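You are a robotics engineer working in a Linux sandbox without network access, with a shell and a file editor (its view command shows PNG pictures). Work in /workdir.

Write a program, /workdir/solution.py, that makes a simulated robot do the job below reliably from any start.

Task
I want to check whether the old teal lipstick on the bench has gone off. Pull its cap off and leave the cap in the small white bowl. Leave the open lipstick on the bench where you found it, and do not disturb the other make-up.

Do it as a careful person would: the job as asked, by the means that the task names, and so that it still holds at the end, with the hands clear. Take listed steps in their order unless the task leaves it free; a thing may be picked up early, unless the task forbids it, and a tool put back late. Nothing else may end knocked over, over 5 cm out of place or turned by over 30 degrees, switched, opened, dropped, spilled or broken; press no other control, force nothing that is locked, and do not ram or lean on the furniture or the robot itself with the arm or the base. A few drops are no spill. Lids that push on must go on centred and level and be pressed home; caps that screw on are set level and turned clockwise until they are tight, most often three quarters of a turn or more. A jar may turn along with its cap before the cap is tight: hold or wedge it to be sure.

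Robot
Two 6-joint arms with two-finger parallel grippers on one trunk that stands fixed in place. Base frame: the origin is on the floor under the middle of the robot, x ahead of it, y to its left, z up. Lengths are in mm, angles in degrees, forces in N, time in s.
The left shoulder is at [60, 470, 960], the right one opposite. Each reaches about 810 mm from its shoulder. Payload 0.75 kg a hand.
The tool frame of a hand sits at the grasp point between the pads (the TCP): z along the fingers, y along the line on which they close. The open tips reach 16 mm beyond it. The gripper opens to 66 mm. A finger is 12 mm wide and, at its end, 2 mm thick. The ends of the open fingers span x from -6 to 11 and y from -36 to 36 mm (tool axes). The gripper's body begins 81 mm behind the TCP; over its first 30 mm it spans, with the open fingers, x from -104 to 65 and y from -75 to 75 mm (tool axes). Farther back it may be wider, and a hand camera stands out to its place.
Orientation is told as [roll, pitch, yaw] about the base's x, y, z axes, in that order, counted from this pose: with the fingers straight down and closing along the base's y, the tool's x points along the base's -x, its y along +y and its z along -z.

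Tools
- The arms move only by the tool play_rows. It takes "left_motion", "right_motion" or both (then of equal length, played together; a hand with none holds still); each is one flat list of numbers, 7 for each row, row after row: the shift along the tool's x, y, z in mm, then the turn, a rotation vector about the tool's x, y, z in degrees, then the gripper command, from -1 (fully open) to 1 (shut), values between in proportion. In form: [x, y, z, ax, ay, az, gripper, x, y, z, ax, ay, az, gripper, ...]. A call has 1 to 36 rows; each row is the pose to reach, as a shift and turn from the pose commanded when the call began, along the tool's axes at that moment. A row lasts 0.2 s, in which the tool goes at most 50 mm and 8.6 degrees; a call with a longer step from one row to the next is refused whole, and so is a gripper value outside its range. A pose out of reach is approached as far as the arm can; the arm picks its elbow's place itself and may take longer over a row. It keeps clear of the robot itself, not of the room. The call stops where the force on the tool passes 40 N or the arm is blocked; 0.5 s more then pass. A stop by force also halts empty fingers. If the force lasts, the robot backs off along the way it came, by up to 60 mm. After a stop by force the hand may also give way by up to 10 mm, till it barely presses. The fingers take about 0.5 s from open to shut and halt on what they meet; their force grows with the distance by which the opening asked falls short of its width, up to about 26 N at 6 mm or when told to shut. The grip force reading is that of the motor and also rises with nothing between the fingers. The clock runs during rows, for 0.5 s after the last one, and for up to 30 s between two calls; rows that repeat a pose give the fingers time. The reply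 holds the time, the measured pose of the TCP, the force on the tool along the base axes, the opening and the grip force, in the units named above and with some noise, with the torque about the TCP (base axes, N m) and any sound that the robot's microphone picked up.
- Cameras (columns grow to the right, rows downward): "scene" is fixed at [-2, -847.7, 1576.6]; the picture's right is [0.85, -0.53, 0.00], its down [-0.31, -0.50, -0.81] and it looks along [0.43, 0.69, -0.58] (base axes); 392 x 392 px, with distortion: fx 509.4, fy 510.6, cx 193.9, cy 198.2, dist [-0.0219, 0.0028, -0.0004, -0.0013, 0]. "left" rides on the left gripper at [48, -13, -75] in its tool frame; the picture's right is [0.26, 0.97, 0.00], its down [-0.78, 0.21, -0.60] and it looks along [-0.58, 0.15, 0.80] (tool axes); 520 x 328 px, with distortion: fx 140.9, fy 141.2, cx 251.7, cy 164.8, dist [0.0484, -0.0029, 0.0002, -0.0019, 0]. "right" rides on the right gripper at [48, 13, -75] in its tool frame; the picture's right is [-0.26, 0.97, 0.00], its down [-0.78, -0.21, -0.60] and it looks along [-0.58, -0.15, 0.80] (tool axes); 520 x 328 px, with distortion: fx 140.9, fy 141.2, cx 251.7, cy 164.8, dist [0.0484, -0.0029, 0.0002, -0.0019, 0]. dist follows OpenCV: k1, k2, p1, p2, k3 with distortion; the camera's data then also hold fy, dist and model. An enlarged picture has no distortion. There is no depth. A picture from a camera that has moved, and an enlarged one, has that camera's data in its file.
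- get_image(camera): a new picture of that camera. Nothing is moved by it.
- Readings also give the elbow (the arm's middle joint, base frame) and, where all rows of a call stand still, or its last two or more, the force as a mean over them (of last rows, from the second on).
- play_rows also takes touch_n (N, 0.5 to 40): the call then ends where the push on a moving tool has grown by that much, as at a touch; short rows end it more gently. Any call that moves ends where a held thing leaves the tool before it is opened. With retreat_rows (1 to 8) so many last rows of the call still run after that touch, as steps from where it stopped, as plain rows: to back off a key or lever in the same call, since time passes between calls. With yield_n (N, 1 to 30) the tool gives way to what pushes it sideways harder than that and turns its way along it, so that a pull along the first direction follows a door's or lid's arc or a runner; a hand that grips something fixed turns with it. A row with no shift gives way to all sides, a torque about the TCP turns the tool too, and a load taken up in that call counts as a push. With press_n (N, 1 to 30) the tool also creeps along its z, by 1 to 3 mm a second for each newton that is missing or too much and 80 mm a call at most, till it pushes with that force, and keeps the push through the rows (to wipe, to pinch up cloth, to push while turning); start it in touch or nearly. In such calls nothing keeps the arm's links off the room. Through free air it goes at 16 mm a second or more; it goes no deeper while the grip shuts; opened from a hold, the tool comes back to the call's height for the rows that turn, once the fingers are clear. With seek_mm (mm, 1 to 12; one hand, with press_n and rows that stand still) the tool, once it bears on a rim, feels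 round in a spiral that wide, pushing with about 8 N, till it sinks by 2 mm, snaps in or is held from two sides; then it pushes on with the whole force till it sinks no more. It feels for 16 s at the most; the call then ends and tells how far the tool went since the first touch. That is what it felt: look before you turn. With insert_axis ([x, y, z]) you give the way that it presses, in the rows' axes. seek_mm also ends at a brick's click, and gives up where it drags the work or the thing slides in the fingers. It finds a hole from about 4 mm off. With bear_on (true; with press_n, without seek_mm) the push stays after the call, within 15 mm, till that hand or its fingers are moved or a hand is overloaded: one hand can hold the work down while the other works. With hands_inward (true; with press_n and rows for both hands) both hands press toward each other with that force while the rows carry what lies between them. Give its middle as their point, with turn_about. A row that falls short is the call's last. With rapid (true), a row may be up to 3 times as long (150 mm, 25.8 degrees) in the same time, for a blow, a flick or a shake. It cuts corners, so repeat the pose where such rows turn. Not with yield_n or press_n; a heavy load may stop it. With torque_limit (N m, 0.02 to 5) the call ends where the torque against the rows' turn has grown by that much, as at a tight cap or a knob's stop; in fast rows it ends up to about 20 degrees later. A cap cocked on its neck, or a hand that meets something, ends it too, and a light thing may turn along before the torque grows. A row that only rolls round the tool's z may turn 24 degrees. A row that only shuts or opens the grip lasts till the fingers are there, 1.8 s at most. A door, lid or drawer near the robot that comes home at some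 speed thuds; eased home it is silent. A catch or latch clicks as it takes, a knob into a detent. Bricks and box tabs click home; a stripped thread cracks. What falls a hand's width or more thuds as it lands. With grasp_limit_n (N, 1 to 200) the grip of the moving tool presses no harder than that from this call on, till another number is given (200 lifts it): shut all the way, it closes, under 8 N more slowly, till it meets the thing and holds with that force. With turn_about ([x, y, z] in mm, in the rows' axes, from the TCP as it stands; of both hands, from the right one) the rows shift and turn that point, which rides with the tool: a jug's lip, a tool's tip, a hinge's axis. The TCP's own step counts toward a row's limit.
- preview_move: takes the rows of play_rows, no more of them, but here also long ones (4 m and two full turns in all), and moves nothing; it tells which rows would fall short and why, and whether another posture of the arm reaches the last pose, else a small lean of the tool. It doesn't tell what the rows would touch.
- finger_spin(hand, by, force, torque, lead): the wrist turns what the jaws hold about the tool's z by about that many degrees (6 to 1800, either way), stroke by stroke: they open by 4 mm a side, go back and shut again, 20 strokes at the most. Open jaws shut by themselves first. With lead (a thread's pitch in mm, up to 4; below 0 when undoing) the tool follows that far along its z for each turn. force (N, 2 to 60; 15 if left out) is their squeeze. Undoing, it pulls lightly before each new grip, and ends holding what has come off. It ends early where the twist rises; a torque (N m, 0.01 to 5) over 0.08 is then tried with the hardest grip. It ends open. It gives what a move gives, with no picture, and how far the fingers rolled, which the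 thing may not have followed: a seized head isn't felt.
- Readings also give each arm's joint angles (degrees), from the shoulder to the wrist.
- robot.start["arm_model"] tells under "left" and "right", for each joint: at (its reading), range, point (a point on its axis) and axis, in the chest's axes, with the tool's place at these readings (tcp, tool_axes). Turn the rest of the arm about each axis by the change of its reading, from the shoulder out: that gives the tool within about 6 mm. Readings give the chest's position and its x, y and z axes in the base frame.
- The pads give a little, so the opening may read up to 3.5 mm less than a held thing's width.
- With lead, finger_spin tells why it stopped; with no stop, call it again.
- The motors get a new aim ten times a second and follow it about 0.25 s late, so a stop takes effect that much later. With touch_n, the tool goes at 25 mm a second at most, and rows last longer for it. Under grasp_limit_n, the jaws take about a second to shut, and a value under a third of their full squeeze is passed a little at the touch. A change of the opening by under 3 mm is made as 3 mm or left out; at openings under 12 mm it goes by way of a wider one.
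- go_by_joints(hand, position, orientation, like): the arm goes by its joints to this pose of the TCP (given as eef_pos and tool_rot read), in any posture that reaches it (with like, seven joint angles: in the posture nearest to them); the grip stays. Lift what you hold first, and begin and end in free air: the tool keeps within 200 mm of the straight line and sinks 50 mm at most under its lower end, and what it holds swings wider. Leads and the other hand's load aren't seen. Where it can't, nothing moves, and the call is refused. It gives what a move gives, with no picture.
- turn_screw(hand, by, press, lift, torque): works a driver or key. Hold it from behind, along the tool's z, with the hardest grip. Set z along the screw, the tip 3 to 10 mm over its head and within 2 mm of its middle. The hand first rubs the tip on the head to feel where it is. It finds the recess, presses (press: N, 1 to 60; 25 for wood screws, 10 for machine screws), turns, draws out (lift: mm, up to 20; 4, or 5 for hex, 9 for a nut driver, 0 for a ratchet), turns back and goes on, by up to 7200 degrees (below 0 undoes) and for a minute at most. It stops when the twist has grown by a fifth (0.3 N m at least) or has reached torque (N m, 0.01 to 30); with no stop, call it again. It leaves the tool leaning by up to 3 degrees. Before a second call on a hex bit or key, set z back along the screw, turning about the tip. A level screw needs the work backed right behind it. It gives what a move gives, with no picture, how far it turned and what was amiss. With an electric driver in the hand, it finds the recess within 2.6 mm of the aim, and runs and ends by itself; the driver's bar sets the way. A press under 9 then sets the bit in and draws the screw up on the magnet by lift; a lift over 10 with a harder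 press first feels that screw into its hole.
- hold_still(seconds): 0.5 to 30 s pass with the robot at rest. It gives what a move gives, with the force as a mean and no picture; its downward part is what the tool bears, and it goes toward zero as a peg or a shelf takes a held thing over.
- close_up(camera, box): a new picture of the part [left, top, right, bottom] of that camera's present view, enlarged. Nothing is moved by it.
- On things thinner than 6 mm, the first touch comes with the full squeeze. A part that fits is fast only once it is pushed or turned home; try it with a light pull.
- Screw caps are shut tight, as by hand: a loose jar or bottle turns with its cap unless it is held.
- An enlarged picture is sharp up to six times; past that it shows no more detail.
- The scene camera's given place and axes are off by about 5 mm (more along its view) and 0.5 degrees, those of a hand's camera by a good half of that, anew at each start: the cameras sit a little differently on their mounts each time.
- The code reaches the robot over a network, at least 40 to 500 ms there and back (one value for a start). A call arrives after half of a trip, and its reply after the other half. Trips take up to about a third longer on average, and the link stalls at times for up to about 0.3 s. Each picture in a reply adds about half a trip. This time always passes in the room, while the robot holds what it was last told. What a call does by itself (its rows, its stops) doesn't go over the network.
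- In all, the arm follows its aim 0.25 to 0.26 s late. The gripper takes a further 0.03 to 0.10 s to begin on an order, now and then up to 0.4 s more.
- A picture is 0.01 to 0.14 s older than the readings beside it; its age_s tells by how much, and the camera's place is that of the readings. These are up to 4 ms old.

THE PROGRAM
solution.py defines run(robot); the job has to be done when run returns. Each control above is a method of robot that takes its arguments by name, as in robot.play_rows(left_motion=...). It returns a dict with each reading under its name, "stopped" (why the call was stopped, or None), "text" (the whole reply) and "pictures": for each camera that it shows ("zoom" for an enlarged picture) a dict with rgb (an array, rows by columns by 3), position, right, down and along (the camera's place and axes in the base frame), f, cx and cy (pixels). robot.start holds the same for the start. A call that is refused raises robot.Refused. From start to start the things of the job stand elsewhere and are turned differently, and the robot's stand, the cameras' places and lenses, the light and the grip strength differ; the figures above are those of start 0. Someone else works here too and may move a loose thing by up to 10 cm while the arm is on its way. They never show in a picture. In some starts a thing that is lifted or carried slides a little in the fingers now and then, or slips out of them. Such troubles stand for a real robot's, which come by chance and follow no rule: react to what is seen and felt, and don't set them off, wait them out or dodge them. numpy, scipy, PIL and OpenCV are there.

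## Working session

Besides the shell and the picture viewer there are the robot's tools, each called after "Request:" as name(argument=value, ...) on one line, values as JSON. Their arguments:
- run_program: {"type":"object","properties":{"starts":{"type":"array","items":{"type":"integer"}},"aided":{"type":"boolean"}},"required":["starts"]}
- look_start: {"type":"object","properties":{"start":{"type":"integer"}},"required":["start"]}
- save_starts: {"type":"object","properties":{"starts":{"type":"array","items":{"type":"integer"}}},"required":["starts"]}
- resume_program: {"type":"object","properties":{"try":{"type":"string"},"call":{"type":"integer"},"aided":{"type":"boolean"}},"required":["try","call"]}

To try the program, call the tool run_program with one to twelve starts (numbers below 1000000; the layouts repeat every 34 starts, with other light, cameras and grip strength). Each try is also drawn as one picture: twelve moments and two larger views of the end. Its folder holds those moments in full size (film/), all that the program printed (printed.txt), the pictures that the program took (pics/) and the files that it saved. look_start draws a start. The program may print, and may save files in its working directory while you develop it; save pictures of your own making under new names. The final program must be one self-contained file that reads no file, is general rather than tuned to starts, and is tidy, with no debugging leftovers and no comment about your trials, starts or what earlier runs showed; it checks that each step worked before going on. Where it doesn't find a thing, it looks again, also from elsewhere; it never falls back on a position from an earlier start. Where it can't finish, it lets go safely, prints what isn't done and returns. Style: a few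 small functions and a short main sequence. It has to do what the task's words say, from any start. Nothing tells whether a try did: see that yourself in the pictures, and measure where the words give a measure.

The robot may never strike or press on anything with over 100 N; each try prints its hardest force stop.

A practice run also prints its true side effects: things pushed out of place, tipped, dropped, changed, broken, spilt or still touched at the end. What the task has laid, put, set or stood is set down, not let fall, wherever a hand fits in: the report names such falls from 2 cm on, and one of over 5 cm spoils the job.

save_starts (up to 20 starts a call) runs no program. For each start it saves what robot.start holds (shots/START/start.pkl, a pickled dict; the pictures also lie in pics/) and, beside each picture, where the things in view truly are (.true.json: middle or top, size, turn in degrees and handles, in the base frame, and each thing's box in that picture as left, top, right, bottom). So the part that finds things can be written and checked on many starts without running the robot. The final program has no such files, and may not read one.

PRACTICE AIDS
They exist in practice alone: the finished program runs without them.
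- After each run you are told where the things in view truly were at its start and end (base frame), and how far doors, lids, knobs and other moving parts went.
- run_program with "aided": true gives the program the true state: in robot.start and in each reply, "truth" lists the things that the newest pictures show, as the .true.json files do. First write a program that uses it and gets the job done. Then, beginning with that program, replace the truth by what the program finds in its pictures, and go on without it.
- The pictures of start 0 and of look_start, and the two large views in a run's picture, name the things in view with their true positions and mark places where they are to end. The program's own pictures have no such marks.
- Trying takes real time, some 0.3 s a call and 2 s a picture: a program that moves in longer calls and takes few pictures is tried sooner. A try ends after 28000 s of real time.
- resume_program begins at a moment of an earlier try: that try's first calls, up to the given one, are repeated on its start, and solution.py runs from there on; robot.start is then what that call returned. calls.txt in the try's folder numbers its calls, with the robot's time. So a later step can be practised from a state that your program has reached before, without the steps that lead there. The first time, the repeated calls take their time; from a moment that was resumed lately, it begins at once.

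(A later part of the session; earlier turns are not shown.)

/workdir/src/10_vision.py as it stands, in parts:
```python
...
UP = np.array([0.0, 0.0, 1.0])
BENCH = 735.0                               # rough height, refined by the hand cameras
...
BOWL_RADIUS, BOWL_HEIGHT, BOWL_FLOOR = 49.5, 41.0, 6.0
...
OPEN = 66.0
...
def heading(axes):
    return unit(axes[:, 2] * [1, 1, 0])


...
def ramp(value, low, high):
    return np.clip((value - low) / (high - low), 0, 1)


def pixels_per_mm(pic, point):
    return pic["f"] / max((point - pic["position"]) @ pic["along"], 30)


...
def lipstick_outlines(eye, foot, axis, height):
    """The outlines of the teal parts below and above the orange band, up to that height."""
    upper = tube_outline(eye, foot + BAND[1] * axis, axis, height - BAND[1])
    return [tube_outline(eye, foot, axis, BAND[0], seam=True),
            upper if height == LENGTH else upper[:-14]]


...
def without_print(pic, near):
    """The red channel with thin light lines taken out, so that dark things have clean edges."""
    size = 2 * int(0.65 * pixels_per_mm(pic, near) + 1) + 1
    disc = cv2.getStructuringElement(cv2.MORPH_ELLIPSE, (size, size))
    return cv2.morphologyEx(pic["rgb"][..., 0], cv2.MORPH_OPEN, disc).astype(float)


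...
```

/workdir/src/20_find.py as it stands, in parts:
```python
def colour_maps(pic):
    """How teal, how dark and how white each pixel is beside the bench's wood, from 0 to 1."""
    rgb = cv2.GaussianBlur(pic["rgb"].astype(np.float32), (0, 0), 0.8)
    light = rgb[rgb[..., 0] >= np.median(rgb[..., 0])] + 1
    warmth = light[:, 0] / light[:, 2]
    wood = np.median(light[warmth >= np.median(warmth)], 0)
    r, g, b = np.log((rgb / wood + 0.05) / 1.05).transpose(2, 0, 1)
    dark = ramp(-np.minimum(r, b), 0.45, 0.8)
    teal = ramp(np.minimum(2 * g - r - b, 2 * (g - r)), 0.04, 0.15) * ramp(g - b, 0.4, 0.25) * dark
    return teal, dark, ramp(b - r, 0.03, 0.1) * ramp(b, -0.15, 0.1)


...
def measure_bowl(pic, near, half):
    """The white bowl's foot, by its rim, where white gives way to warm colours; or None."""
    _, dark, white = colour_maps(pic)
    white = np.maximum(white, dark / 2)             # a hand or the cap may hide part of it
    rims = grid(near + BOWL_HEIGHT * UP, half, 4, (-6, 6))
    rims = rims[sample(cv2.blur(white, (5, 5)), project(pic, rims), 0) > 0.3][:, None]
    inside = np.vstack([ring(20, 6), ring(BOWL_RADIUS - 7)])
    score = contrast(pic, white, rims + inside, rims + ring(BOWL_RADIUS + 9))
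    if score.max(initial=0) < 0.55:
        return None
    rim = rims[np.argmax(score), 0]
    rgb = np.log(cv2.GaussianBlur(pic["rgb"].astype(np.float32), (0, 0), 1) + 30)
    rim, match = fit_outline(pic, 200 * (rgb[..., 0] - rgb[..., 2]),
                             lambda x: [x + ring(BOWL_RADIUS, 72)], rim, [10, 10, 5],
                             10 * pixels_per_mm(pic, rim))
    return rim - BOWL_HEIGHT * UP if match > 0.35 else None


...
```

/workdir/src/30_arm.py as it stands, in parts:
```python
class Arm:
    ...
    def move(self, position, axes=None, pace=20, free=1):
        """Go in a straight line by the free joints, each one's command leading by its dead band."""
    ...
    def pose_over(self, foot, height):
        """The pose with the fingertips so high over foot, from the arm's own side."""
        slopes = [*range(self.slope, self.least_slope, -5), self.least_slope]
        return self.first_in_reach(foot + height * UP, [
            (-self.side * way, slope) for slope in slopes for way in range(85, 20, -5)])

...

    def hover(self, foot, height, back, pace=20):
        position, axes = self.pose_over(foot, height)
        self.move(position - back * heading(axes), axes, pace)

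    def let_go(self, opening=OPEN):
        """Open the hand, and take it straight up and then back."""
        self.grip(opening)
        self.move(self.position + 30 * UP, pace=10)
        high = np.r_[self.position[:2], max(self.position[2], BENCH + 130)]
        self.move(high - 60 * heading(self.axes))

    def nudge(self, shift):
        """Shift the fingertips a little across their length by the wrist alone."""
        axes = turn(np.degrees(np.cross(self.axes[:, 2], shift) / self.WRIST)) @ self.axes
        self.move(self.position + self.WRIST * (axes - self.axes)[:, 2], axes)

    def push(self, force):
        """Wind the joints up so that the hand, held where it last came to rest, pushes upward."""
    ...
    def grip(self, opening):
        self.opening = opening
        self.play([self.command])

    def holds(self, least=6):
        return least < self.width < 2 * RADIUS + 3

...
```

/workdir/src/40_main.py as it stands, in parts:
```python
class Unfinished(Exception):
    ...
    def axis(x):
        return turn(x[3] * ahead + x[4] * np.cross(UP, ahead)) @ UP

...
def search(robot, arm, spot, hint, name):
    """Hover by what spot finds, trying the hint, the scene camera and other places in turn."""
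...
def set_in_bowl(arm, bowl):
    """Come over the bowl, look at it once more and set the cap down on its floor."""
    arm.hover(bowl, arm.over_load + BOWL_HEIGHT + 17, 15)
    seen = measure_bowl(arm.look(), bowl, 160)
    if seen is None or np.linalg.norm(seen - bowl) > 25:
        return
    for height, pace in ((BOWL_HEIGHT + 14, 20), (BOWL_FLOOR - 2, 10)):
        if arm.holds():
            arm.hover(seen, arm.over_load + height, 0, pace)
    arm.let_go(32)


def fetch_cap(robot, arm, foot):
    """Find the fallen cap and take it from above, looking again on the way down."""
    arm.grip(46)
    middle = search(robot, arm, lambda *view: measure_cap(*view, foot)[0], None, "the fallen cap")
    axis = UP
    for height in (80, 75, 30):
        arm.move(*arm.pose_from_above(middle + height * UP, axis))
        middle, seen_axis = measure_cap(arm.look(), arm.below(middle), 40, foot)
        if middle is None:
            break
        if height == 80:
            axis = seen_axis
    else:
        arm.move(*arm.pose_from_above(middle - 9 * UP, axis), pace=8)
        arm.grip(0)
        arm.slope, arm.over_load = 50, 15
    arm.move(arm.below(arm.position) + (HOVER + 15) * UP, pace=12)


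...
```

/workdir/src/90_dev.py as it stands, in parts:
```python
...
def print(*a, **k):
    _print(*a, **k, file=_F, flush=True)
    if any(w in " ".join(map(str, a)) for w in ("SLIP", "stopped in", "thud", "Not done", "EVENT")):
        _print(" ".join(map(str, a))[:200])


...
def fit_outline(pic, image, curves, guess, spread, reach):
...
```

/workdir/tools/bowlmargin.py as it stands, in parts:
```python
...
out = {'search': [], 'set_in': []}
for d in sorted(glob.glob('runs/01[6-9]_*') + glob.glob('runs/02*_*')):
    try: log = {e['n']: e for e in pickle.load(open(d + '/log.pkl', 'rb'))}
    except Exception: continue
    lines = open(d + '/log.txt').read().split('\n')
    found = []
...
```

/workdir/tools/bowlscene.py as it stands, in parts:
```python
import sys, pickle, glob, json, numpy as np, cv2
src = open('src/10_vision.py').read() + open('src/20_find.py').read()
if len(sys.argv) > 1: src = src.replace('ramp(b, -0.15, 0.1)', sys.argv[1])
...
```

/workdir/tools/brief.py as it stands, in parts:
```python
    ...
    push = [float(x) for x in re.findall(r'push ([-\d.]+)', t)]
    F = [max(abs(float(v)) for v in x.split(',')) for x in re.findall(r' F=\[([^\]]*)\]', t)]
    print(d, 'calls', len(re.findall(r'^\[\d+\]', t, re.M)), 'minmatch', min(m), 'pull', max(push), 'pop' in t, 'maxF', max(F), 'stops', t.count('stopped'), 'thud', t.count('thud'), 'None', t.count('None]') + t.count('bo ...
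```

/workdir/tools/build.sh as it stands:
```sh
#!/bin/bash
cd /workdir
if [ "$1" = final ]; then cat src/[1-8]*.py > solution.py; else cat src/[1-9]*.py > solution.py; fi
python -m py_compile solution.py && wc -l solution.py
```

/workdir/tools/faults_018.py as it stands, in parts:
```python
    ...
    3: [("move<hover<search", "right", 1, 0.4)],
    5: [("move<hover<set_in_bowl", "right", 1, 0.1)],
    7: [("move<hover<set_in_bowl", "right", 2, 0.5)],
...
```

```bash
cd /workdir && python - <<'EOF'
import glob, re, numpy as np
v=[]
for d in glob.glob('runs/01[6-9]_*')+glob.glob('runs/02*_*'):
    L=open(d+'/log.txt').read().split('\n')
    for i,l in enumerate(L):
        if 'move<hover<set_in_bowl' in l and l.startswith('[') and L[i+1].strip().startswith('err'):
            e=np.array(re.search(r'\[([^\]]*)\]',L[i+1])[1].split(),float)
            v.append((round(float(np.linalg.norm(e)),1), e.tolist(), d[5:]))
v.sort(reverse=True); print(len(v), v[:6])
def sub(path, old, new):
    s = open(path).read()
    assert s.count(old) == 1, (path, old, s.count(old))
    open(path, 'w').write(s.replace(old, new))
sub('src/10_vision.py' if 'ramp(b, -0.15, 0.1)' in open('src/10_vision.py').read() else 'src/20_find.py', 'ramp(b, -0.15, 0.1)', 'ramp(b, -0.3, 0)')
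sub('src/20_find.py', 'if score.max(initial=0) < 0.55:', 'if score.max(initial=0) < 0.5:')
sub('src/30_arm.py', '''    def hover(self, foot, height, back, pace=20):
        position, axes = self.pose_over(foot, height)
        self.move(position - back * heading(axes), axes, pace)

    def let_go(self, opening=OPEN):
        """Open the hand, and take it straight up and then back."""
        self.grip(opening)
        self.move(self.position + 30 * UP, pace=10)
        high = np.r_[self.position[:2], max(self.position[2], BENCH + 130)]
        self.move(high - 60 * heading(self.axes))
''', '''    def hover(self, foot, height, back, pace=20):
        """Bring the fingertips so high over foot and so far back. False if they don't get there."""
        position, axes = self.pose_over(foot, height)
        position = position - back * heading(axes)
        self.move(position, axes, pace)
        return np.linalg.norm(position - self.position) < 18

    def withdraw(self):
        """Take the hand straight up and then back."""
        self.move(self.position + 30 * UP, pace=10)
        high = np.r_[self.position[:2], max(self.position[2], BENCH + 130)]
        self.move(high - 60 * heading(self.axes))

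    def let_go(self, opening=OPEN):
        self.grip(opening)
        self.withdraw()
''')
sub('src/40_main.py', '''    for height, pace in ((BOWL_HEIGHT + 14, 20), (BOWL_FLOOR - 2, 10)):
        if arm.holds():
            arm.hover(seen, arm.over_load + height, 0, pace)
    arm.let_go(32)
''', '''    down = all(arm.holds() and arm.hover(seen, arm.over_load + height, 0, pace)
               for height, pace in ((BOWL_HEIGHT + 14, 20), (BOWL_FLOOR - 2, 10)))
    if down or not arm.holds():
        arm.grip(32)
    arm.withdraw()
''')
sub('src/40_main.py', 'arm.slope, arm.over_load = 50, 15', 'arm.slope, arm.over_load = 50, 12')
EOF
grep -n "\.move(" src/[34]*.py | grep -E "=|if |return" | grep -v "pace=" ; sed -n 1,200p src/40_main.py
```

```text
92 [(15.5, [3.7, 1.1, 15.0], '018_start11'), (6.2, [0.8, 3.9, 4.7], '017_start2030'), (5.8, [1.6, 1.4, 5.4], '020_start123457'), (5.4, [1.1, -0.9, 5.2], '021_start12'), (5.0, [2.6, 0.3, 4.3], '021_start4'), (5.0, [1.9, 1.0, 4.5], '020_start999983')]


class Unfinished(Exception):
    """A step could not be done."""


def scene(robot):
    return robot.get_image(camera="scene")["pictures"]["scene"]


def measure_lipstick(arm, foot, reach, height=LENGTH):
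    """Measure the standing lipstick, within reach of foot, and level the arm by it."""
    def axis(x):
        return turn(x[3] * ahead + x[4] * np.cross(UP, ahead)) @ UP

    ahead = heading(arm.axes)
    pic = arm.look(grid(foot, RADIUS + reach, 2 * (RADIUS + reach), (-reach, height + reach)))
    middle = foot + height / 2 * UP
    x, match = fit_outline(
        pic, without_print(pic, middle),
        lambda x: lipstick_outlines(pic["position"], x[:3], axis(x), height), np.r_[foot, 0, 0],
        [reach] * 3 + [3, 3 if reach > 8 else 0.3 if height == LENGTH else 0.05],
        reach * pixels_per_mm(pic, middle))
    return arm.level(x[:3], axis(x)) if match > 0.6 else None


def find_lipstick(robot, arms):
    """Hover with both hands by the lipstick. Gives its foot as each hand measures it."""
    guess = None
    for lookout in SHARED + [[0, 0, 0], [-60, -90, 0], [-60, 90, 0]] * 2:
        if guess is None:
            guess = spot_lipstick(scene(robot), SHARED, 210)
        aim, back = (lookout, 150) if guess is None else (np.r_[guess[:2], BENCH], 65)
        leftward = aim[1] > np.mean([arm.position[1] for arm in arms])
        for arm in arms if leftward else arms[::-1]:
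            arm.hover(aim, HOVER, back)
        feet = []
        for arm in arms:
            foot = spot_lipstick(arm.place_eye(arm.look()), aim, 180, (-12, -4, 4, 12))
            feet.append(None if foot is None else measure_lipstick(arm, foot, 10))
        found = [foot for foot in feet if foot is not None]
        guess = np.mean(found, 0) if found else None
        if len(found) == 2 and back == 65 and np.linalg.norm((guess - aim)[:2]) < 35:
            return feet
    raise Unfinished("the teal lipstick was not found standing on the bench")


def take(arm, foot, height):
    """Close in on the lipstick, looking after each step, and grip it so high. Gives its foot."""
    for back in (30, 12, 0, None, None, None):
        position, axes = arm.pose_over(foot, height)
        error = np.abs(axes.T @ (position - arm.position))
        if back is not None or error[2] > 3.5:
            arm.move(position - (back or 0) * axes[:, 2], axes)
        elif error[1] > 1.2 or error[0] > 2:
            arm.nudge(position - arm.position)
        else:
            break
        foot = measure_lipstick(arm, foot, 8 if back == 30 else 4, min(height + 39, LENGTH))
        if foot is None:
            return None
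    if np.linalg.norm(arm.pose_over(foot, height)[0] - arm.position) > 8:
        return None
    arm.grip(0)
    arm.push(-2)
    return foot if arm.holds(2 * RADIUS - 5) else None


def pull_cap(left, right):
    """Pull ever harder while the left hand bears down, then draw the cap off the sleeve."""
    def gap():
        return (right.position - left.position)[2] - apart

    seated, axes, apart = right.position, right.axes, (right.position - left.position)[2]
    for force in np.arange(7, 38, 2.5):
        left.push(-max(force - 7, 3))
        if "pop" not in left.text:
            right.push(force)
        if "pop" in left.text + right.text or gap() > 8:
            break
    left.push(-3)
    for _ in range(4):
        if not (left.holds() and right.holds()):
            break
        # With the arm stretched, the elbow's friction alone would read almost as an overload.
        right.move(seated + 58 * UP, axes, pace=6, free=Arm.NO_ELBOW)
        if gap() > 51 and left.holds():
            right.move(right.position - 80 * heading(axes))
            return True
    if not left.holds():
        left.grip(OPEN)
    if right.holds():
        right.move(seated, axes, pace=6, free=Arm.NO_ELBOW)
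    return False


def open_lipstick(robot, left, right):
    """Take the cap off and leave the rest standing. Gives its foot as the left hand sees it."""
    for _ in range(4):
        left_foot, right_foot = find_lipstick(robot, (left, right))
        has_cap = take(right, right_foot, CAP_HOLD) is not None
        foot = take(left, left_foot, BASE_HOLD) if has_cap else None
        pulled = foot is not None and pull_cap(left, right)
        if not (pulled and right.holds()):
            right.let_go()
        left.let_go(50 if pulled else OPEN)
        if foot is not None and not shows_tube(left.look(), foot + LENGTH * UP, -CAP):
            right.bench, right.over_load = right_foot[2], CAP_HOLD - (LENGTH - CAP)
            return foot
        left.grip(OPEN)
    raise Unfinished("the cap did not come off the lipstick")


def search(robot, arm, spot, hint, name):
    """Hover by what spot finds, trying the hint, the scene camera and other places in turn."""
    for place in [hint, None, *LOOKOUTS, None]:
        if place is None:
            place = spot(scene(robot), SHARED, 330)
        if place is not None:
            arm.hover(arm.below(place), HOVER, 75)
            seen = spot(arm.look(), arm.below(place), 160)
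            if seen is not None:
                return seen
    raise Unfinished(f"{name} was not found")


def set_in_bowl(arm, bowl):
    """Come over the bowl, look at it once more and set the cap down on its floor."""
    arm.hover(bowl, arm.over_load + BOWL_HEIGHT + 17, 15)
    seen = measure_bowl(arm.look(), bowl, 160)
    if seen is None or np.linalg.norm(seen - bowl) > 25:
        return
    down = all(arm.holds() and arm.hover(seen, arm.over_load + height, 0, pace)
               for height, pace in ((BOWL_HEIGHT + 14, 20), (BOWL_FLOOR - 2, 10)))
    if down or not arm.holds():
        arm.grip(32)
    arm.withdraw()


def fetch_cap(robot, arm, foot):
    """Find the fallen cap and take it from above, looking again on the way down."""
    arm.grip(46)
    middle = search(robot, arm, lambda *view: measure_cap(*view, foot)[0], None, "the fallen cap")
    axis = UP
    for height in (80, 75, 30):
        arm.move(*arm.pose_from_above(middle + height * UP, axis))
        middle, seen_axis = measure_cap(arm.look(), arm.below(middle), 40, foot)
        if middle is None:
            break
        if height == 80:
            axis = seen_axis
    else:
        arm.move(*arm.pose_from_above(middle - 9 * UP, axis), pace=8)
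        arm.grip(0)
        arm.slope, arm.over_load = 50, 12
    arm.move(arm.below(arm.position) + (HOVER + 15) * UP, pace=12)


def stow_cap(robot, arm, foot):
    """Bring the cap into the bowl, and take it up again wherever else it gets to."""
    bowl = measure_bowl(robot.start["pictures"]["scene"], SHARED, 330)
    for _ in range(9):
        bowl = search(robot, arm, measure_bowl, bowl, "the white bowl")
        if arm.holds():
            set_in_bowl(arm, bowl)
        elif shows_teal_in_bowl(arm.look(), bowl):
            return
        else:
            fetch_cap(robot, arm, foot)
    raise Unfinished("the cap could not be put in the bowl")


def give_up(left, right):
    """Set down what is held, and take the hands away."""
    if right.holds() and not left.holds():
        right.move(right.below(right.position) + (right.over_load + 13) * UP, pace=10)
    for arm in (right, left):
        arm.let_go()


def run(robot):
    left, right = Arm(robot, "left", 42), Arm(robot, "right", 35)
    try:
        foot = open_lipstick(robot, left, right)
        left.hover(foot, HOVER, 150)
        stow_cap(robot, right, foot)
        if not shows_tube(left.look(), foot, BAND[1]):
            print("Not done: the open lipstick no longer stands where it was found.")
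    except (Unfinished, robot.Refused) as trouble:
        give_up(left, right)
        print(f"Not done: {trouble}.")
```

```bash
cd /workdir && python - <<'EOF'
def sub(path, old, new):
    s = open(path).read()
    assert s.count(old) == 1, (path, old, s.count(old))
    open(path, 'w').write(s.replace(old, new))
sub('src/30_arm.py', 'np.linalg.norm(position - self.position) < 18', 'np.linalg.norm(position - self.position) < 24')
sub('src/40_main.py', '''    middle = foot + height / 2 * UP
    x, match = fit_outline(
        pic, without_print(pic, middle),
        lambda x: lipstick_outlines(pic["position"], x[:3], axis(x), height), np.r_[foot, 0, 0],
        [reach] * 3 + [3, 3 if reach > 8 else 0.3 if height == LENGTH else 0.05],
        reach * pixels_per_mm(pic, middle))
''', '''    middle = foot + height / 2 * UP
    # A lean toward the camera shows well only from above, with the top in view.
    lean = 3 if reach > 8 else 0.3 if height == LENGTH else 0.05
    x, match = fit_outline(
        pic, without_print(pic, middle),
        lambda x: lipstick_outlines(pic["position"], x[:3], axis(x), height), np.r_[foot, 0, 0],
        [reach, reach, reach, 3, lean], reach * pixels_per_mm(pic, middle))
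''')
sub('src/40_main.py', '    for back in (30, 12, 0, None, None, None):\n', '    for back in (30, 12, 0, None, None, None):      # three steps in, then corrections\n')
EOF
tools/build.sh final && awk 'length>100' solution.py; python -m pyflakes solution.py 2>/dev/null; grep -nE "print|open\(|truth|pickle|start [0-9]|trial|debug" solution.py; python - <<'EOF'
import ast,re
s=open('/workdir/solution.py').read()
names=[n.name for n in ast.walk(ast.parse(s)) if isinstance(n,(ast.FunctionDef,ast.ClassDef))]+re.findall(r'\b[A-Z][A-Z_]{2,}\b',s)
print([n for n in set(names) if len(re.findall(r'\b'+n+r'\b',s))<2])
EOF
cp solution.py tools/final_v1.py; md5sum solution.py
```

```text
626 solution.py
135:def without_print(pic, near):
206:    x, match = fit_outline(pic, without_print(pic, middle), outline, np.r_[middle, 0, 0, 0],
456:        pic, without_print(pic, middle),
623:            print("Not done: the open lipstick no longer stands where it was found.")
626:        print(f"Not done: {trouble}.")
['__init__', 'run', 'TCP', 'MORPH_ELLIPSE', 'MORPH_OPEN']
0a80e89ffa75da7b5ad8fc89a8ba1368  solution.py
```

Request:
run_program(starts=[204,205,206,207,208,209,210,211,212,213,214,215])

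```text
start 204: the program ran to its end; ended at 87 s after 53 calls; force stops 0; side effects: none; picture: runs/022_start204/film.png
truly, at the start (base frame, mm): lipstick middle [530.0, -7.0, 749.0], turned -45.0 degrees; small bowl middle [563.0, -222.0, 756.0], turned -100.0 degrees; lipstick cap middle [530.0, -7.0, 787.0], turned -45.0 degrees; lipstick middle [523.0, 129.0, 744.0], turned -111.0 degrees; lipstick cap middle [558.0, 115.0, 744.0], turned -111.0 degrees; lipstick middle [523.0, 184.0, 745.0], turned -7.0 degrees; lipstick middle [624.0, 69.0, 745.0], turned -64.0 degrees; lipstick cap middle [527.0, 221.0, 745.0], turned -7.0 degrees
truly, at the end (base frame, mm): lipstick middle [532.0, -6.0, 749.0], turned -45.0 degrees; small bowl middle [563.0, -222.0, 756.0], turned -100.0 degrees; lipstick middle [523.0, 129.0, 744.0], turned -111.0 degrees; lipstick cap middle [562.0, -226.0, 765.0], turned -45.0 degrees; lipstick middle [523.0, 184.0, 745.0], turned -7.0 degrees; lipstick cap middle [558.0, 115.0, 744.0], turned -111.0 degrees; lipstick cap middle [527.0, 221.0, 745.0], turned -7.0 degrees; party pink lipstick sleeve middle [532.0, -6.0, 784.0], turned to -0.0 degrees (shut 0.0, open 300.0); lipstick middle [624.0, 69.0, 745.0], turned -64.0 degrees; lipstick middle [568.0, 289.0, 745.0], turned -78.0 degrees; lipstick cap middle [658.0, 86.0, 745.0], turned -64.0 degrees; lipstick cap middle [605.0, 296.0, 745.0], turned -78.0 degrees; lip liner middle [700.0, 254.0, 740.0], turned -131.0 degrees; lip cream tube cap middle [525.0, 370.0, 745.0], turned -123.0 degrees; lipstick middle [747.0, 122.0, 745.0], turned -173.0 degrees; lip liner cap middle [740.0, 220.0, 741.0], turned -131.0 degrees
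truly, parts that move: party pink lipstick sleeve turns from 0 (shut) to 300 (open) degrees: -0 at the start, -0 to -0 on the way, -0 at the end; right bench drawer slides from 0 (shut) to 320 (open) mm: 0 at the start, 0 to 0 on the way, 0 at the end; left bench drawer slides from 0 (shut) to 320 (open) mm: 0 at the start, 0 to 0 on the way, 0 at the end

start 205: the program ran to its end; ended at 66 s after 56 calls; force stops 0; side effects: none; picture: runs/022_start205/film.png
truly, at the start (base frame, mm): lipstick middle [570.0, 20.0, 749.0], turned -90.0 degrees; small bowl middle [431.0, -73.0, 756.0], turned -78.0 degrees; lipstick cap middle [570.0, 20.0, 787.0], turned -90.0 degrees; lipstick middle [661.0, 121.0, 744.0], turned -156.0 degrees; lip gloss middle [703.0, -168.0, 743.0], turned -117.0 degrees
truly, at the end (base frame, mm): lipstick middle [569.0, 19.0, 749.0], turned -90.0 degrees; small bowl middle [431.0, -73.0, 756.0], turned -78.0 degrees; lipstick cap middle [430.0, -80.0, 765.0], turned -79.0 degrees; party pink lipstick tip middle [569.0, 19.0, 791.0], slid to 0.0 (shut 0.0, open 15.0); party pink lipstick sleeve middle [569.0, 19.0, 784.0], turned to 0.0 degrees (shut 0.0, open 300.0); lipstick middle [661.0, 121.0, 744.0], turned -156.0 degrees; lipstick middle [700.0, 161.0, 745.0], turned -52.0 degrees; lipstick cap middle [676.0, 87.0, 744.0], turned -156.0 degrees; lipstick cap middle [729.0, 184.0, 745.0], turned -52.0 degrees; lipstick middle [690.0, 8.0, 745.0], turned -109.0 degrees; lipstick cap middle [726.0, -5.0, 745.0], turned -109.0 degrees; liquid lipstick middle [673.0, -279.0, 743.0], turned -66.0 degrees; lipstick middle [805.0, 203.0, 745.0], turned -123.0 degrees; lip gloss middle [703.0, -168.0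, 743.0], turned -117.0 degrees; right bench drawer middle [590.0, -318.0, 631.0], slid to 0.0 (shut 0.0, open 320.0); lipstick cap middle [837.0, 182.0, 745.0], turned -123.0 degrees
truly, parts that move: left bench drawer slides from 0 (shut) to 320 (open) mm: 0 at the start, 0 to 0 on the way, 0 at the end; party pink lipstick sleeve turns from 0 (shut) to 300 (open) degrees: 0 at the start, 0 to 0 on the way, 0 at the end; right bench drawer slides from 0 (shut) to 320 (open) mm: 0 at the start, 0 to 0 on the way, 0 at the end; party pink lipstick tip slides from 0 (shut) to 15 (open) mm: 0 at the start, 0 to 0 on the way, 0 at the end

start 206: the program ran to its end; ended at 72 s after 53 calls; force stops 0; side effects: none; picture: runs/022_start206/film.png
truly, at the start (base frame, mm): lipstick middle [530.0, -7.0, 749.0], turned -45.0 degrees; small bowl middle [569.0, -181.0, 756.0], turned 179.0 degrees; lipstick cap middle [530.0, -7.0, 787.0], turned -45.0 degrees; lipstick middle [523.0, 129.0, 744.0], turned -111.0 degrees; lipstick middle [522.0, 184.0, 745.0], turned -7.0 degrees; lipstick cap middle [527.0, 222.0, 745.0], turned -7.0 degrees; lipstick middle [624.0, 69.0, 745.0], turned -64.0 degrees; lipstick cap middle [558.0, 115.0, 744.0], turned -111.0 degrees
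truly, at the end (base frame, mm): lipstick middle [529.0, -7.0, 749.0], turned -45.0 degrees; small bowl middle [569.0, -181.0, 756.0], turned 179.0 degrees; lipstick cap middle [566.0, -184.0, 765.0], turned -44.0 degrees; lipstick middle [523.0, 129.0, 744.0], turned -111.0 degrees; lipstick middle [522.0, 184.0, 745.0], turned -7.0 degrees; lipstick cap middle [558.0, 115.0, 744.0], turned -111.0 degrees; lipstick cap middle [527.0, 222.0, 745.0], turned -7.0 degrees; party pink lipstick sleeve middle [529.0, -7.0, 784.0], turned to 0.0 degrees (shut 0.0, open 300.0); lipstick middle [624.0, 69.0, 745.0], turned -64.0 degrees; lipstick middle [568.0, 289.0, 745.0], turned -78.0 degrees; lipstick cap middle [658.0, 86.0, 745.0], turned -64.0 degrees; lipstick cap middle [604.0, 297.0, 745.0], turned -78.0 degrees; lip liner middle [700.0, 254.0, 740.0], turned -131.0 degrees; lip cream tube cap middle [525.0, 371.0, 745.0], turned -123.0 degrees; lipstick middle [747.0, 122.0, 745.0], turned -173.0 degrees; lip liner cap middle [739.0, 220.0, 741.0], turned -131.0 degrees
truly, parts that move: party pink lipstick sleeve turns from 0 (shut) to 300 (open) degrees: 0 at the start, 0 to 0 on the way, 0 at the end; right bench drawer slides from 0 (shut) to 320 (open) mm: 0 at the start, 0 to 0 on the way, 0 at the end

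start 207: the program ran to its end; ended at 62 s after 50 calls; force stops 0; side effects: none; picture: runs/022_start207/film.png
truly, at the start (base frame, mm): lipstick middle [530.0, -7.0, 749.0], turned -45.0 degrees; small bowl middle [599.0, -216.0, 756.0], turned 2.0 degrees; lipstick middle [523.0, 184.0, 745.0], turned -7.0 degrees; lipstick cap middle [527.0, 221.0, 745.0], turned -7.0 degrees; lipstick middle [523.0, 129.0, 744.0], turned -111.0 degrees; lipstick cap middle [558.0, 115.0, 744.0], turned -111.0 degrees; lipstick cap middle [530.0, -7.0, 787.0], turned -45.0 degrees; lipstick middle [568.0, 289.0, 745.0], turned -78.0 degrees; lip cream tube middle [481.0, 399.0, 745.0], turned -123.0 degrees; lip cream tube cap middle [525.0, 370.0, 745.0], turned -123.0 degrees; lipstick cap middle [605.0, 296.0, 745.0], turned -78.0 degrees; left bench drawer middle [334.0, 217.0, 631.0], slid to 0.0 (shut 0.0, open 320.0); lipstick middle [624.0, 69.0, 745.0], turned -64.0 degrees; lipstick cap middle [658.0, 86.0, 745.0], turned -64.0 degrees; lip colour pan middle [428.0, 499.0, 741.0], turned -51.0 degrees; lip liner middle [700.0, 254.0, 740.0], turned -131.0 degrees
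truly, at the end (base frame, mm): lipstick middle [531.0, -7.0, 749.0], turned -45.0 degrees; small bowl middle [599.0, -216.0, 756.0], turned 2.0 degrees; lipstick cap middle [599.0, -218.0, 765.0], turned -33.0 degrees; lipstick middle [523.0, 129.0, 744.0], turned -111.0 degrees; lipstick middle [523.0, 184.0, 745.0], turned -7.0 degrees; lipstick cap middle [558.0, 115.0, 744.0], turned -111.0 degrees; lipstick cap middle [527.0, 221.0, 745.0], turned -7.0 degrees; party pink lipstick sleeve middle [531.0, -7.0, 784.0], turned to 0.0 degrees (shut 0.0, open 300.0); lipstick middle [624.0, 69.0, 745.0], turned -64.0 degrees; lipstick middle [568.0, 289.0, 745.0], turned -78.0 degrees; lipstick cap middle [658.0, 86.0, 745.0], turned -64.0 degrees; lipstick cap middle [605.0, 296.0, 745.0], turned -78.0 degrees; lip liner middle [700.0, 254.0, 740.0], turned -131.0 degrees; lip cream tube cap middle [525.0, 370.0, 745.0], turned -123.0 degrees; lipstick middle [747.0, 122.0, 745.0], turned -173.0 degrees; lip liner cap middle [740.0, 220.0, 741.0], turned -131.0 degrees
truly, parts that move: left bench drawer slides from 0 (shut) to 320 (open) mm: 0 at the start, 0 to 0 on the way, 0 at the end; party pink lipstick sleeve turns from 0 (shut) to 300 (open) degrees: 0 at the start, 0 to 0 on the way, 0 at the end; right bench drawer slides from 0 (shut) to 320 (open) mm: 0 at the start, 0 to 0 on the way, 0 at the end

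start 208: the program ran to its end; ended at 70 s after 55 calls; force stops 0; side effects: none; picture: runs/022_start208/film.png
truly, at the start (base frame, mm): lipstick middle [566.0, 28.0, 749.0], turned -45.0 degrees; small bowl middle [709.0, -144.0, 756.0], turned 42.0 degrees; lipstick middle [558.0, 219.0, 745.0], turned -7.0 degrees; lipstick middle [558.0, 164.0, 744.0], turned -111.0 degrees; lipstick cap middle [562.0, 257.0, 745.0], turned -7.0 degrees; lipstick cap middle [566.0, 28.0, 787.0], turned -45.0 degrees; lipstick cap middle [593.0, 150.0, 744.0], turned -111.0 degrees; lipstick middle [603.0, 324.0, 745.0], turned -78.0 degrees; left bench drawer middle [369.0, 253.0, 631.0], slid to 0.0 (shut 0.0, open 320.0); lip cream tube middle [516.0, 435.0, 745.0], turned -123.0 degrees; lip cream tube cap middle [561.0, 406.0, 745.0], turned -123.0 degrees; lipstick middle [659.0, 104.0, 745.0], turned -64.0 degrees; lipstick cap middle [640.0, 332.0, 745.0], turned -78.0 degrees; lipstick cap middle [693.0, 121.0, 745.0], turned -64.0 degrees; lip colour pan middle [463.0, 534.0, 741.0], turned -51.0 degrees
truly, at the end (base frame, mm): lipstick middle [563.0, 26.0, 749.0], turned -46.0 degrees; small bowl middle [709.0, -144.0, 756.0], turned 42.0 degrees; lipstick cap middle [706.0, -147.0, 765.0], turned -75.0 degrees; lipstick middle [558.0, 164.0, 744.0], turned -111.0 degrees; lipstick middle [558.0, 219.0, 745.0], turned -7.0 degrees; lipstick cap middle [593.0, 150.0, 744.0], turned -111.0 degrees; lipstick cap middle [562.0, 257.0, 745.0], turned -7.0 degrees; party pink lipstick sleeve middle [563.0, 26.0, 784.0], turned to 0.0 degrees (shut 0.0, open 300.0); lipstick middle [659.0, 104.0, 745.0], turned -64.0 degrees; lipstick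 middle [603.0, 324.0, 745.0], turned -78.0 degrees; lipstick cap middle [693.0, 121.0, 745.0], turned -64.0 degrees; lipstick cap middle [640.0, 332.0, 745.0], turned -78.0 degrees; lip liner middle [736.0, 289.0, 740.0], turned -131.0 degrees; liquid lipstick middle [850.0, -110.0, 743.0], turned -21.0 degrees; lip cream tube cap middle [561.0, 406.0, 745.0], turned -123.0 degrees; lipstick middle [782.0, 157.0, 745.0], turned -173.0 degrees
truly, parts that move: left bench drawer slides from 0 (shut) to 320 (open) mm: 0 at the start, 0 to 0 on the way, 0 at the end; right bench drawer slides from 0 (shut) to 320 (open) mm: 0 at the start, 0 to 0 on the way, 0 at the end; party pink lipstick sleeve turns from 0 (shut) to 300 (open) degrees: 0 at the start, 0 to 0 on the way, 0 at the end

start 209: the program ran to its end; ended at 60 s after 51 calls; force stops 0; side effects: none; picture: runs/022_start209/film.png
truly, at the start (base frame, mm): lipstick middle [495.0, 28.0, 749.0], turned -45.0 degrees; small bowl middle [525.0, -124.0, 756.0], turned 85.0 degrees; lipstick cap middle [495.0, 28.0, 787.0], turned -45.0 degrees; lipstick middle [487.0, 164.0, 744.0], turned -111.0 degrees; lipstick middle [487.0, 219.0, 745.0], turned -7.0 degrees; lipstick cap middle [523.0, 150.0, 744.0], turned -111.0 degrees; lipstick cap middle [492.0, 257.0, 745.0], turned -7.0 degrees; lipstick middle [589.0, 104.0, 745.0], turned -64.0 degrees; lipstick middle [532.0, 324.0, 745.0], turned -78.0 degrees; lipstick cap middle [622.0, 121.0, 745.0], turned -64.0 degrees; left bench drawer middle [299.0, 253.0, 631.0], slid to 0.0 (shut 0.0, open 320.0); lipstick cap middle [569.0, 332.0, 745.0], turned -78.0 degrees; lip cream tube cap middle [490.0, 406.0, 745.0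], turned -123.0 degrees; lip cream tube middle [445.0, 435.0, 745.0], turned -123.0 degrees
truly, at the end (base frame, mm): lipstick middle [494.0, 27.0, 749.0], turned -45.0 degrees; small bowl middle [525.0, -124.0, 756.0], turned 85.0 degrees; lipstick cap middle [525.0, -128.0, 765.0], turned -45.0 degrees; lipstick middle [487.0, 164.0, 744.0], turned -111.0 degrees; lipstick middle [487.0, 219.0, 745.0], turned -7.0 degrees; lipstick cap middle [523.0, 150.0, 744.0], turned -111.0 degrees; lipstick cap middle [492.0, 257.0, 745.0], turned -7.0 degrees; party pink lipstick tip middle [494.0, 27.0, 791.0], slid to 0.0 (shut 0.0, open 15.0); party pink lipstick sleeve middle [494.0, 27.0, 784.0], turned to 0.0 degrees (shut 0.0, open 300.0); lipstick middle [589.0, 104.0, 745.0], turned -64.0 degrees; lipstick middle [532.0, 324.0, 745.0], turned -78.0 degrees; lipstick cap middle [622.0, 121.0, 745.0], turned -64.0 degrees; lipstick cap middle [569.0, 332.0, 745.0], turned -78.0 degrees; lip liner middle [665.0, 289.0, 740.0], turned -131.0 degrees; lipstick middle [711.0, 157.0, 745.0], turned -173.0 degrees; lip liner cap middle [704.0, 255.0, 741.0], turned -131.0 degrees
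truly, parts that move: left bench drawer slides from 0 (shut) to 320 (open) mm: 0 at the start, 0 to 0 on the way, 0 at the end; party pink lipstick sleeve turns from 0 (shut) to 300 (open) degrees: 0 at the start, 0 to 0 on the way, 0 at the end; party pink lipstick tip slides from 0 (shut) to 15 (open) mm: 0 at the start, 0 to 0 on the way, 0 at the end

start 210: the program ran to its end; ended at 60 s after 49 calls; force stops 0; side effects: none; picture: runs/022_start210/film.png
truly, at the start (base frame, mm): lipstick middle [495.0, 28.0, 749.0], turned -45.0 degrees; small bowl middle [567.0, -178.0, 756.0], turned -157.0 degrees; lipstick cap middle [495.0, 28.0, 787.0], turned -45.0 degrees; lipstick middle [487.0, 164.0, 744.0], turned -111.0 degrees; lipstick middle [487.0, 219.0, 745.0], turned -7.0 degrees; lipstick cap middle [523.0, 150.0, 744.0], turned -111.0 degrees; lipstick cap middle [492.0, 257.0, 745.0], turned -7.0 degrees; lipstick middle [589.0, 104.0, 745.0], turned -64.0 degrees; lipstick middle [532.0, 324.0, 745.0], turned -78.0 degrees; lipstick cap middle [622.0, 121.0, 745.0], turned -64.0 degrees; left bench drawer middle [299.0, 253.0, 631.0], slid to 0.0 (shut 0.0, open 320.0); lipstick cap middle [569.0, 332.0, 745.0], turned -78.0 degrees; lip cream tube cap middle [490.0, 406.0, 745.0], turned -123.0 degrees; lip cream tube middle [445.0, 435.0, 745.0], turned -123.0 degrees; lip liner middle [665.0, 289.0, 740.0], turned -131.0 degrees; lipstick middle [711.0, 157.0, 745.0], turned -173.0 degrees
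truly, at the end (base frame, mm): lipstick middle [496.0, 27.0, 749.0], turned -45.0 degrees; small bowl middle [567.0, -178.0, 756.0], turned -157.0 degrees; lipstick cap middle [568.0, -182.0, 765.0], turned -46.0 degrees; lipstick middle [487.0, 164.0, 744.0], turned -111.0 degrees; lipstick middle [487.0, 219.0, 745.0], turned -7.0 degrees; lipstick cap middle [523.0, 150.0, 744.0], turned -111.0 degrees; lipstick cap middle [492.0, 257.0, 745.0], turned -7.0 degrees; party pink lipstick sleeve middle [496.0, 27.0, 784.0], turned to 0.0 degrees (shut 0.0, open 300.0); lipstick middle [589.0, 104.0, 745.0], turned -64.0 degrees; lipstick middle [532.0, 324.0, 745.0], turned -78.0 degrees; lipstick cap middle [622.0, 121.0, 745.0], turned -64.0 degrees; lipstick cap middle [569.0, 332.0, 745.0], turned -78.0 degrees; lip liner middle [665.0, 289.0, 740.0], turned -131.0 degrees; lip cream tube cap middle [490.0, 406.0, 745.0], turned -123.0 degrees; lipstick middle [711.0, 157.0, 745.0], turned -173.0 degrees; lip liner cap middle [704.0, 255.0, 741.0], turned -131.0 degrees
truly, parts that move: left bench drawer slides from 0 (shut) to 320 (open) mm: 0 at the start, 0 to 0 on the way, 0 at the end; party pink lipstick sleeve turns from 0 (shut) to 300 (open) degrees: 0 at the start, 0 to 0 on the way, 0 at the end; right bench drawer slides from 0 (shut) to 320 (open) mm: 0 at the start, 0 to 0 on the way, 0 at the end

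start 211: the program ran to its end; ended at 76 s after 58 calls; force stops 0; side effects: none; picture: runs/022_start211/film.png
truly, at the start (base frame, mm): lipstick middle [566.0, 28.0, 749.0], turned -45.0 degrees; small bowl middle [637.0, -66.0, 756.0], turned 127.0 degrees; lipstick cap middle [566.0, 28.0, 787.0], turned -45.0 degrees; lipstick middle [558.0, 164.0, 744.0], turned -111.0 degrees; lipstick middle [558.0, 219.0, 745.0], turned -7.0 degrees; lipstick cap middle [562.0, 257.0, 745.0], turned -7.0 degrees; lipstick cap middle [593.0, 150.0, 744.0], turned -111.0 degrees; left bench drawer middle [369.0, 253.0, 631.0], slid to 0.0 (shut 0.0, open 320.0); lipstick middle [603.0, 324.0, 745.0], turned -78.0 degrees; lipstick middle [659.0, 104.0, 745.0], turned -64.0 degrees; lip cream tube middle [516.0, 435.0, 745.0], turned -123.0 degrees; lip cream tube cap middle [561.0, 406.0, 745.0], turned -123.0 degrees; lipstick cap middle [693.0, 121.0, 745.0], turned -64.0 degrees; lipstick cap middle [640.0, 332.0, 745.0], turned -78.0 degrees
truly, at the end (base frame, mm): lipstick middle [563.0, 29.0, 749.0], turned -46.0 degrees; small bowl middle [637.0, -66.0, 756.0], turned 127.0 degrees; lipstick middle [558.0, 164.0, 744.0], turned -111.0 degrees; lipstick middle [558.0, 219.0, 745.0], turned -7.0 degrees; lipstick cap middle [635.0, -68.0, 765.0], turned -54.0 degrees; lipstick cap middle [593.0, 150.0, 744.0], turned -111.0 degrees; lipstick cap middle [562.0, 257.0, 745.0], turned -7.0 degrees; party pink lipstick sleeve middle [563.0, 29.0, 784.0], turned to -0.0 degrees (shut 0.0, open 300.0); lipstick middle [659.0, 104.0, 745.0], turned -64.0 degrees; lipstick middle [603.0, 324.0, 745.0], turned -78.0 degrees; lipstick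 cap middle [693.0, 121.0, 745.0], turned -64.0 degrees; lipstick cap middle [640.0, 332.0, 745.0], turned -78.0 degrees; lip cream tube cap middle [561.0, 406.0, 745.0], turned -123.0 degrees; lip liner middle [736.0, 289.0, 740.0], turned -131.0 degrees; lip gloss middle [793.0, -10.0, 743.0], turned -72.0 degrees; liquid lipstick middle [850.0, -110.0, 743.0], turned -21.0 degrees
truly, parts that move: left bench drawer slides from 0 (shut) to 320 (open) mm: 0 at the start, 0 to 0 on the way, 0 at the end; party pink lipstick sleeve turns from 0 (shut) to 300 (open) degrees: -0 at the start, -0 to -0 on the way, -0 at the end

start 212: the program ran to its end; ended at 66 s after 49 calls; force stops 0; side effects: none; picture: runs/022_start212/film.png
truly, at the start (base frame, mm): lipstick middle [530.0, -7.0, 749.0], turned -45.0 degrees; small bowl middle [588.0, -141.0, 756.0], turned 47.0 degrees; lipstick cap middle [530.0, -7.0, 787.0], turned -45.0 degrees; lipstick middle [523.0, 129.0, 744.0], turned -111.0 degrees; lipstick middle [523.0, 184.0, 745.0], turned -7.0 degrees; lipstick cap middle [527.0, 221.0, 745.0], turned -7.0 degrees; lipstick cap middle [558.0, 115.0, 744.0], turned -111.0 degrees; left bench drawer middle [334.0, 217.0, 631.0], slid to 0.0 (shut 0.0, open 320.0); lipstick middle [568.0, 289.0, 745.0], turned -78.0 degrees; lipstick middle [624.0, 69.0, 745.0], turned -64.0 degrees; lip cream tube middle [481.0, 399.0, 745.0], turned -123.0 degrees; lip cream tube cap middle [525.0, 370.0, 745.0], turned -123.0 degrees; lipstick cap middle [605.0, 296.0, 745.0], turned -78.0 degrees; lipstick cap middle [658.0, 86.0, 745.0], turned -64.0 degrees
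truly, at the end (base frame, mm): lipstick middle [531.0, -7.0, 749.0], turned -45.0 degrees; small bowl middle [588.0, -141.0, 756.0], turned 47.0 degrees; lipstick cap middle [588.0, -143.0, 765.0], turned -45.0 degrees; lipstick middle [523.0, 129.0, 744.0], turned -111.0 degrees; lipstick middle [523.0, 184.0, 745.0], turned -7.0 degrees; lipstick cap middle [558.0, 115.0, 744.0], turned -111.0 degrees; lipstick cap middle [527.0, 221.0, 745.0], turned -7.0 degrees; party pink lipstick sleeve middle [531.0, -7.0, 784.0], turned to 0.0 degrees (shut 0.0, open 300.0); lipstick middle [624.0, 69.0, 745.0], turned -64.0 degrees; lipstick middle [568.0, 289.0, 745.0], turned -78.0 degrees; lipstick cap middle [658.0, 86.0, 745.0], turned -64.0 degrees; lipstick cap middle [605.0, 296.0, 745.0], turned -78.0 degrees; lip liner middle [700.0, 254.0, 740.0], turned -131.0 degrees; lip cream tube cap middle [525.0, 370.0, 745.0], turned -123.0 degrees; liquid lipstick middle [814.0, -145.0, 743.0], turned -21.0 degrees; lipstick middle [747.0, 122.0, 745.0], turned -173.0 degrees
truly, parts that move: left bench drawer slides from 0 (shut) to 320 (open) mm: 0 at the start, 0 to 0 on the way, 0 at the end; party pink lipstick sleeve turns from 0 (shut) to 300 (open) degrees: 0 at the start, 0 to 0 on the way, 0 at the end

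start 213: the program ran to its end; ended at 70 s after 54 calls; force stops 0; side effects: none; picture: runs/022_start213/film.png
truly, at the start (base frame, mm): lipstick middle [566.0, 29.0, 749.0], turned -45.0 degrees; small bowl middle [692.0, -157.0, 756.0], turned 152.0 degrees; lipstick cap middle [566.0, 29.0, 787.0], turned -45.0 degrees; lipstick middle [558.0, 164.0, 744.0], turned -111.0 degrees; lipstick middle [558.0, 220.0, 745.0], turned -7.0 degrees; lipstick cap middle [562.0, 257.0, 745.0], turned -7.0 degrees; lipstick cap middle [593.0, 151.0, 744.0], turned -111.0 degrees; left bench drawer middle [369.0, 253.0, 631.0], slid to 0.0 (shut 0.0, open 320.0); lipstick middle [603.0, 324.0, 745.0], turned -78.0 degrees
truly, at the end (base frame, mm): lipstick middle [564.0, 27.0, 749.0], turned -45.0 degrees; small bowl middle [692.0, -157.0, 756.0], turned 152.0 degrees; lipstick middle [558.0, 164.0, 744.0], turned -111.0 degrees; lipstick middle [558.0, 220.0, 745.0], turned -7.0 degrees; lipstick cap middle [692.0, -163.0, 765.0], turned -60.0 degrees; lipstick cap middle [593.0, 151.0, 744.0], turned -111.0 degrees; lipstick cap middle [562.0, 257.0, 745.0], turned -7.0 degrees; party pink lipstick sleeve middle [564.0, 27.0, 784.0], turned to 0.2 degrees (shut 0.0, open 300.0); lipstick middle [659.0, 105.0, 745.0], turned -64.0 degrees; lipstick middle [603.0, 324.0, 745.0], turned -78.0 degrees; lipstick cap middle [693.0, 121.0, 745.0], turned -64.0 degrees; lipstick cap middle [640.0, 332.0, 745.0], turned -78.0 degrees; lip liner middle [735.0, 290.0, 740.0], turned -131.0 degrees; lip cream tube cap middle [561.0, 406.0, 745.0], turned -123.0 degrees; liquid lipstick middle [850.0, -110.0, 743.0], turned -21.0 degrees; lipstick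 middle [782.0, 158.0, 745.0], turned -173.0 degrees
truly, parts that move: left bench drawer slides from 0 (shut) to 320 (open) mm: 0 at the start, 0 to 0 on the way, 0 at the end; party pink lipstick sleeve turns from 0 (shut) to 300 (open) degrees: 0.2 at the start, 0.2 to 0.2 on the way, 0.2 at the end; right bench drawer slides from 0 (shut) to 320 (open) mm: 0 at the start, 0 to 0 on the way, 0 at the end

start 214: the program ran to its end; ended at 68 s after 50 calls; force stops 0; side effects: none; picture: runs/022_start214/film.png
truly, at the start (base frame, mm): lipstick middle [566.0, 29.0, 749.0], turned -45.0 degrees; small bowl middle [591.0, -186.0, 756.0], turned 149.0 degrees; lipstick cap middle [566.0, 29.0, 787.0], turned -45.0 degrees; lipstick middle [558.0, 164.0, 744.0], turned -111.0 degrees; lipstick middle [558.0, 220.0, 745.0], turned -7.0 degrees; lipstick cap middle [562.0, 257.0, 745.0], turned -7.0 degrees; lipstick cap middle [593.0, 151.0, 744.0], turned -111.0 degrees; left bench drawer middle [369.0, 253.0, 631.0], slid to 0.0 (shut 0.0, open 320.0); lipstick middle [603.0, 324.0, 745.0], turned -78.0 degrees; lipstick middle [659.0, 105.0, 745.0], turned -64.0 degrees; lip cream tube middle [516.0, 435.0, 745.0], turned -123.0 degrees
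truly, at the end (base frame, mm): lipstick middle [565.0, 28.0, 749.0], turned -46.0 degrees; small bowl middle [591.0, -186.0, 756.0], turned 149.0 degrees; lipstick cap middle [591.0, -190.0, 765.0], turned -35.0 degrees; lipstick middle [558.0, 164.0, 744.0], turned -111.0 degrees; lipstick cap middle [593.0, 151.0, 744.0], turned -111.0 degrees; party pink lipstick sleeve middle [565.0, 28.0, 784.0], turned to -0.0 degrees (shut 0.0, open 300.0); lipstick middle [659.0, 105.0, 745.0], turned -64.0 degrees; lipstick middle [603.0, 324.0, 745.0], turned -78.0 degrees; lipstick cap middle [693.0, 121.0, 745.0], turned -64.0 degrees; lipstick cap middle [640.0, 332.0, 745.0], turned -78.0 degrees; lip liner middle [735.0, 290.0, 740.0], turned -131.0 degrees; lipstick middle [782.0, 158.0, 745.0], turned -173.0 degrees; lip liner cap middle [775.0, 255.0, 741.0], turned -131.0 degrees; lipstick cap middle [787.0, 120.0, 745.0], turned -173.0 degrees; left bench drawer middle [369.0, 253.0, 631.0], slid to 0.0 (shut 0.0, open 320.0); lip balm middle [833.0, 199.0, 743.0], turned -147.0 degrees
truly, parts that move: left bench drawer slides from 0 (shut) to 320 (open) mm: 0 at the start, 0 to 0 on the way, 0 at the end; party pink lipstick sleeve turns from 0 (shut) to 300 (open) degrees: -0 at the start, -0 to -0 on the way, -0 at the end

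start 215: the program ran to its end; ended at 74 s after 53 calls; force stops 0; side effects: none; picture: runs/022_start215/film.png
truly, at the start (base frame, mm): lipstick middle [495.0, -42.0, 749.0], turned -45.0 degrees; small bowl middle [677.0, -263.0, 756.0], turned -115.0 degrees; lipstick cap middle [495.0, -42.0, 787.0], turned -45.0 degrees; lipstick middle [487.0, 93.0, 744.0], turned -111.0 degrees; lipstick middle [487.0, 149.0, 745.0], turned -7.0 degrees; lipstick cap middle [523.0, 80.0, 744.0], turned -111.0 degrees; lipstick cap middle [492.0, 186.0, 745.0], turned -7.0 degrees; lipstick middle [589.0, 34.0, 745.0], turned -64.0 degrees; left bench drawer middle [299.0, 182.0, 631.0], slid to 0.0 (shut 0.0, open 320.0); lipstick middle [532.0, 253.0, 745.0], turned -78.0 degrees
truly, at the end (base frame, mm): lipstick middle [494.0, -44.0, 749.0], turned -47.0 degrees; small bowl middle [677.0, -263.0, 756.0], turned -115.0 degrees; lipstick cap middle [677.0, -265.0, 765.0], turned -60.0 degrees; lipstick middle [487.0, 93.0, 744.0], turned -111.0 degrees; lipstick middle [487.0, 149.0, 745.0], turned -7.0 degrees; lipstick cap middle [523.0, 80.0, 744.0], turned -111.0 degrees; lipstick cap middle [492.0, 186.0, 745.0], turned -7.0 degrees; party pink lipstick sleeve middle [494.0, -44.0, 784.0], turned to -0.0 degrees (shut 0.0, open 300.0); lipstick middle [589.0, 34.0, 745.0], turned -64.0 degrees; lipstick middle [532.0, 253.0, 745.0], turned -78.0 degrees; lipstick cap middle [622.0, 50.0, 745.0], turned -64.0 degrees; lipstick cap middle [569.0, 261.0, 745.0], turned -78.0 degrees; liquid lipstick middle [779.0, -181.0, 743.0], turned -21.0 degrees; lip liner middle [665.0, 219.0, 740.0], turned -131.0 degrees; lip cream tube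 cap middle [490.0, 335.0, 745.0], turned -123.0 degrees; right bench drawer middle [748.0, -267.0, 631.0], slid to 0.0 (shut 0.0, open 320.0)
truly, parts that move: left bench drawer slides from 0 (shut) to 320 (open) mm: 0 at the start, 0 to 0 on the way, 0 at the end; party pink lipstick sleeve turns from 0 (shut) to 300 (open) degrees: -0 at the start, -0 to -0 on the way, -0 at the end; right bench drawer slides from 0 (shut) to 320 (open) mm: 0 at the start, 0 to 0 on the way, 0 at the end
```

```bash
cd /workdir && md5sum solution.py tools/final_v1.py && wc -c runs/022_start*/printed.txt | tail -1 && cat > tools/ends.py <<'EOF'
import sys, glob, cv2, numpy as np
t=[]
for d in sorted(glob.glob(f'runs/{sys.argv[1]}_start*')):
    im=cv2.imread(d+'/film.png')[400:600, 1020:1220]
    im=cv2.resize(im,None,fx=1.5,fy=1.5,interpolation=cv2.INTER_CUBIC)
    cv2.putText(im,d.split('start')[1],(4,18),0,0.6,(0,255,255),2); t.append(im)
while len(t)%4: t.append(t[0]*0)
cv2.imwrite('view/ends.png',np.vstack([np.hstack(t[i:i+4]) for i in range(0,len(t),4)]))
EOF
python tools/ends.py 022
```

```text
0a80e89ffa75da7b5ad8fc89a8ba1368  solution.py
0a80e89ffa75da7b5ad8fc89a8ba1368  tools/final_v1.py
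0 total
```

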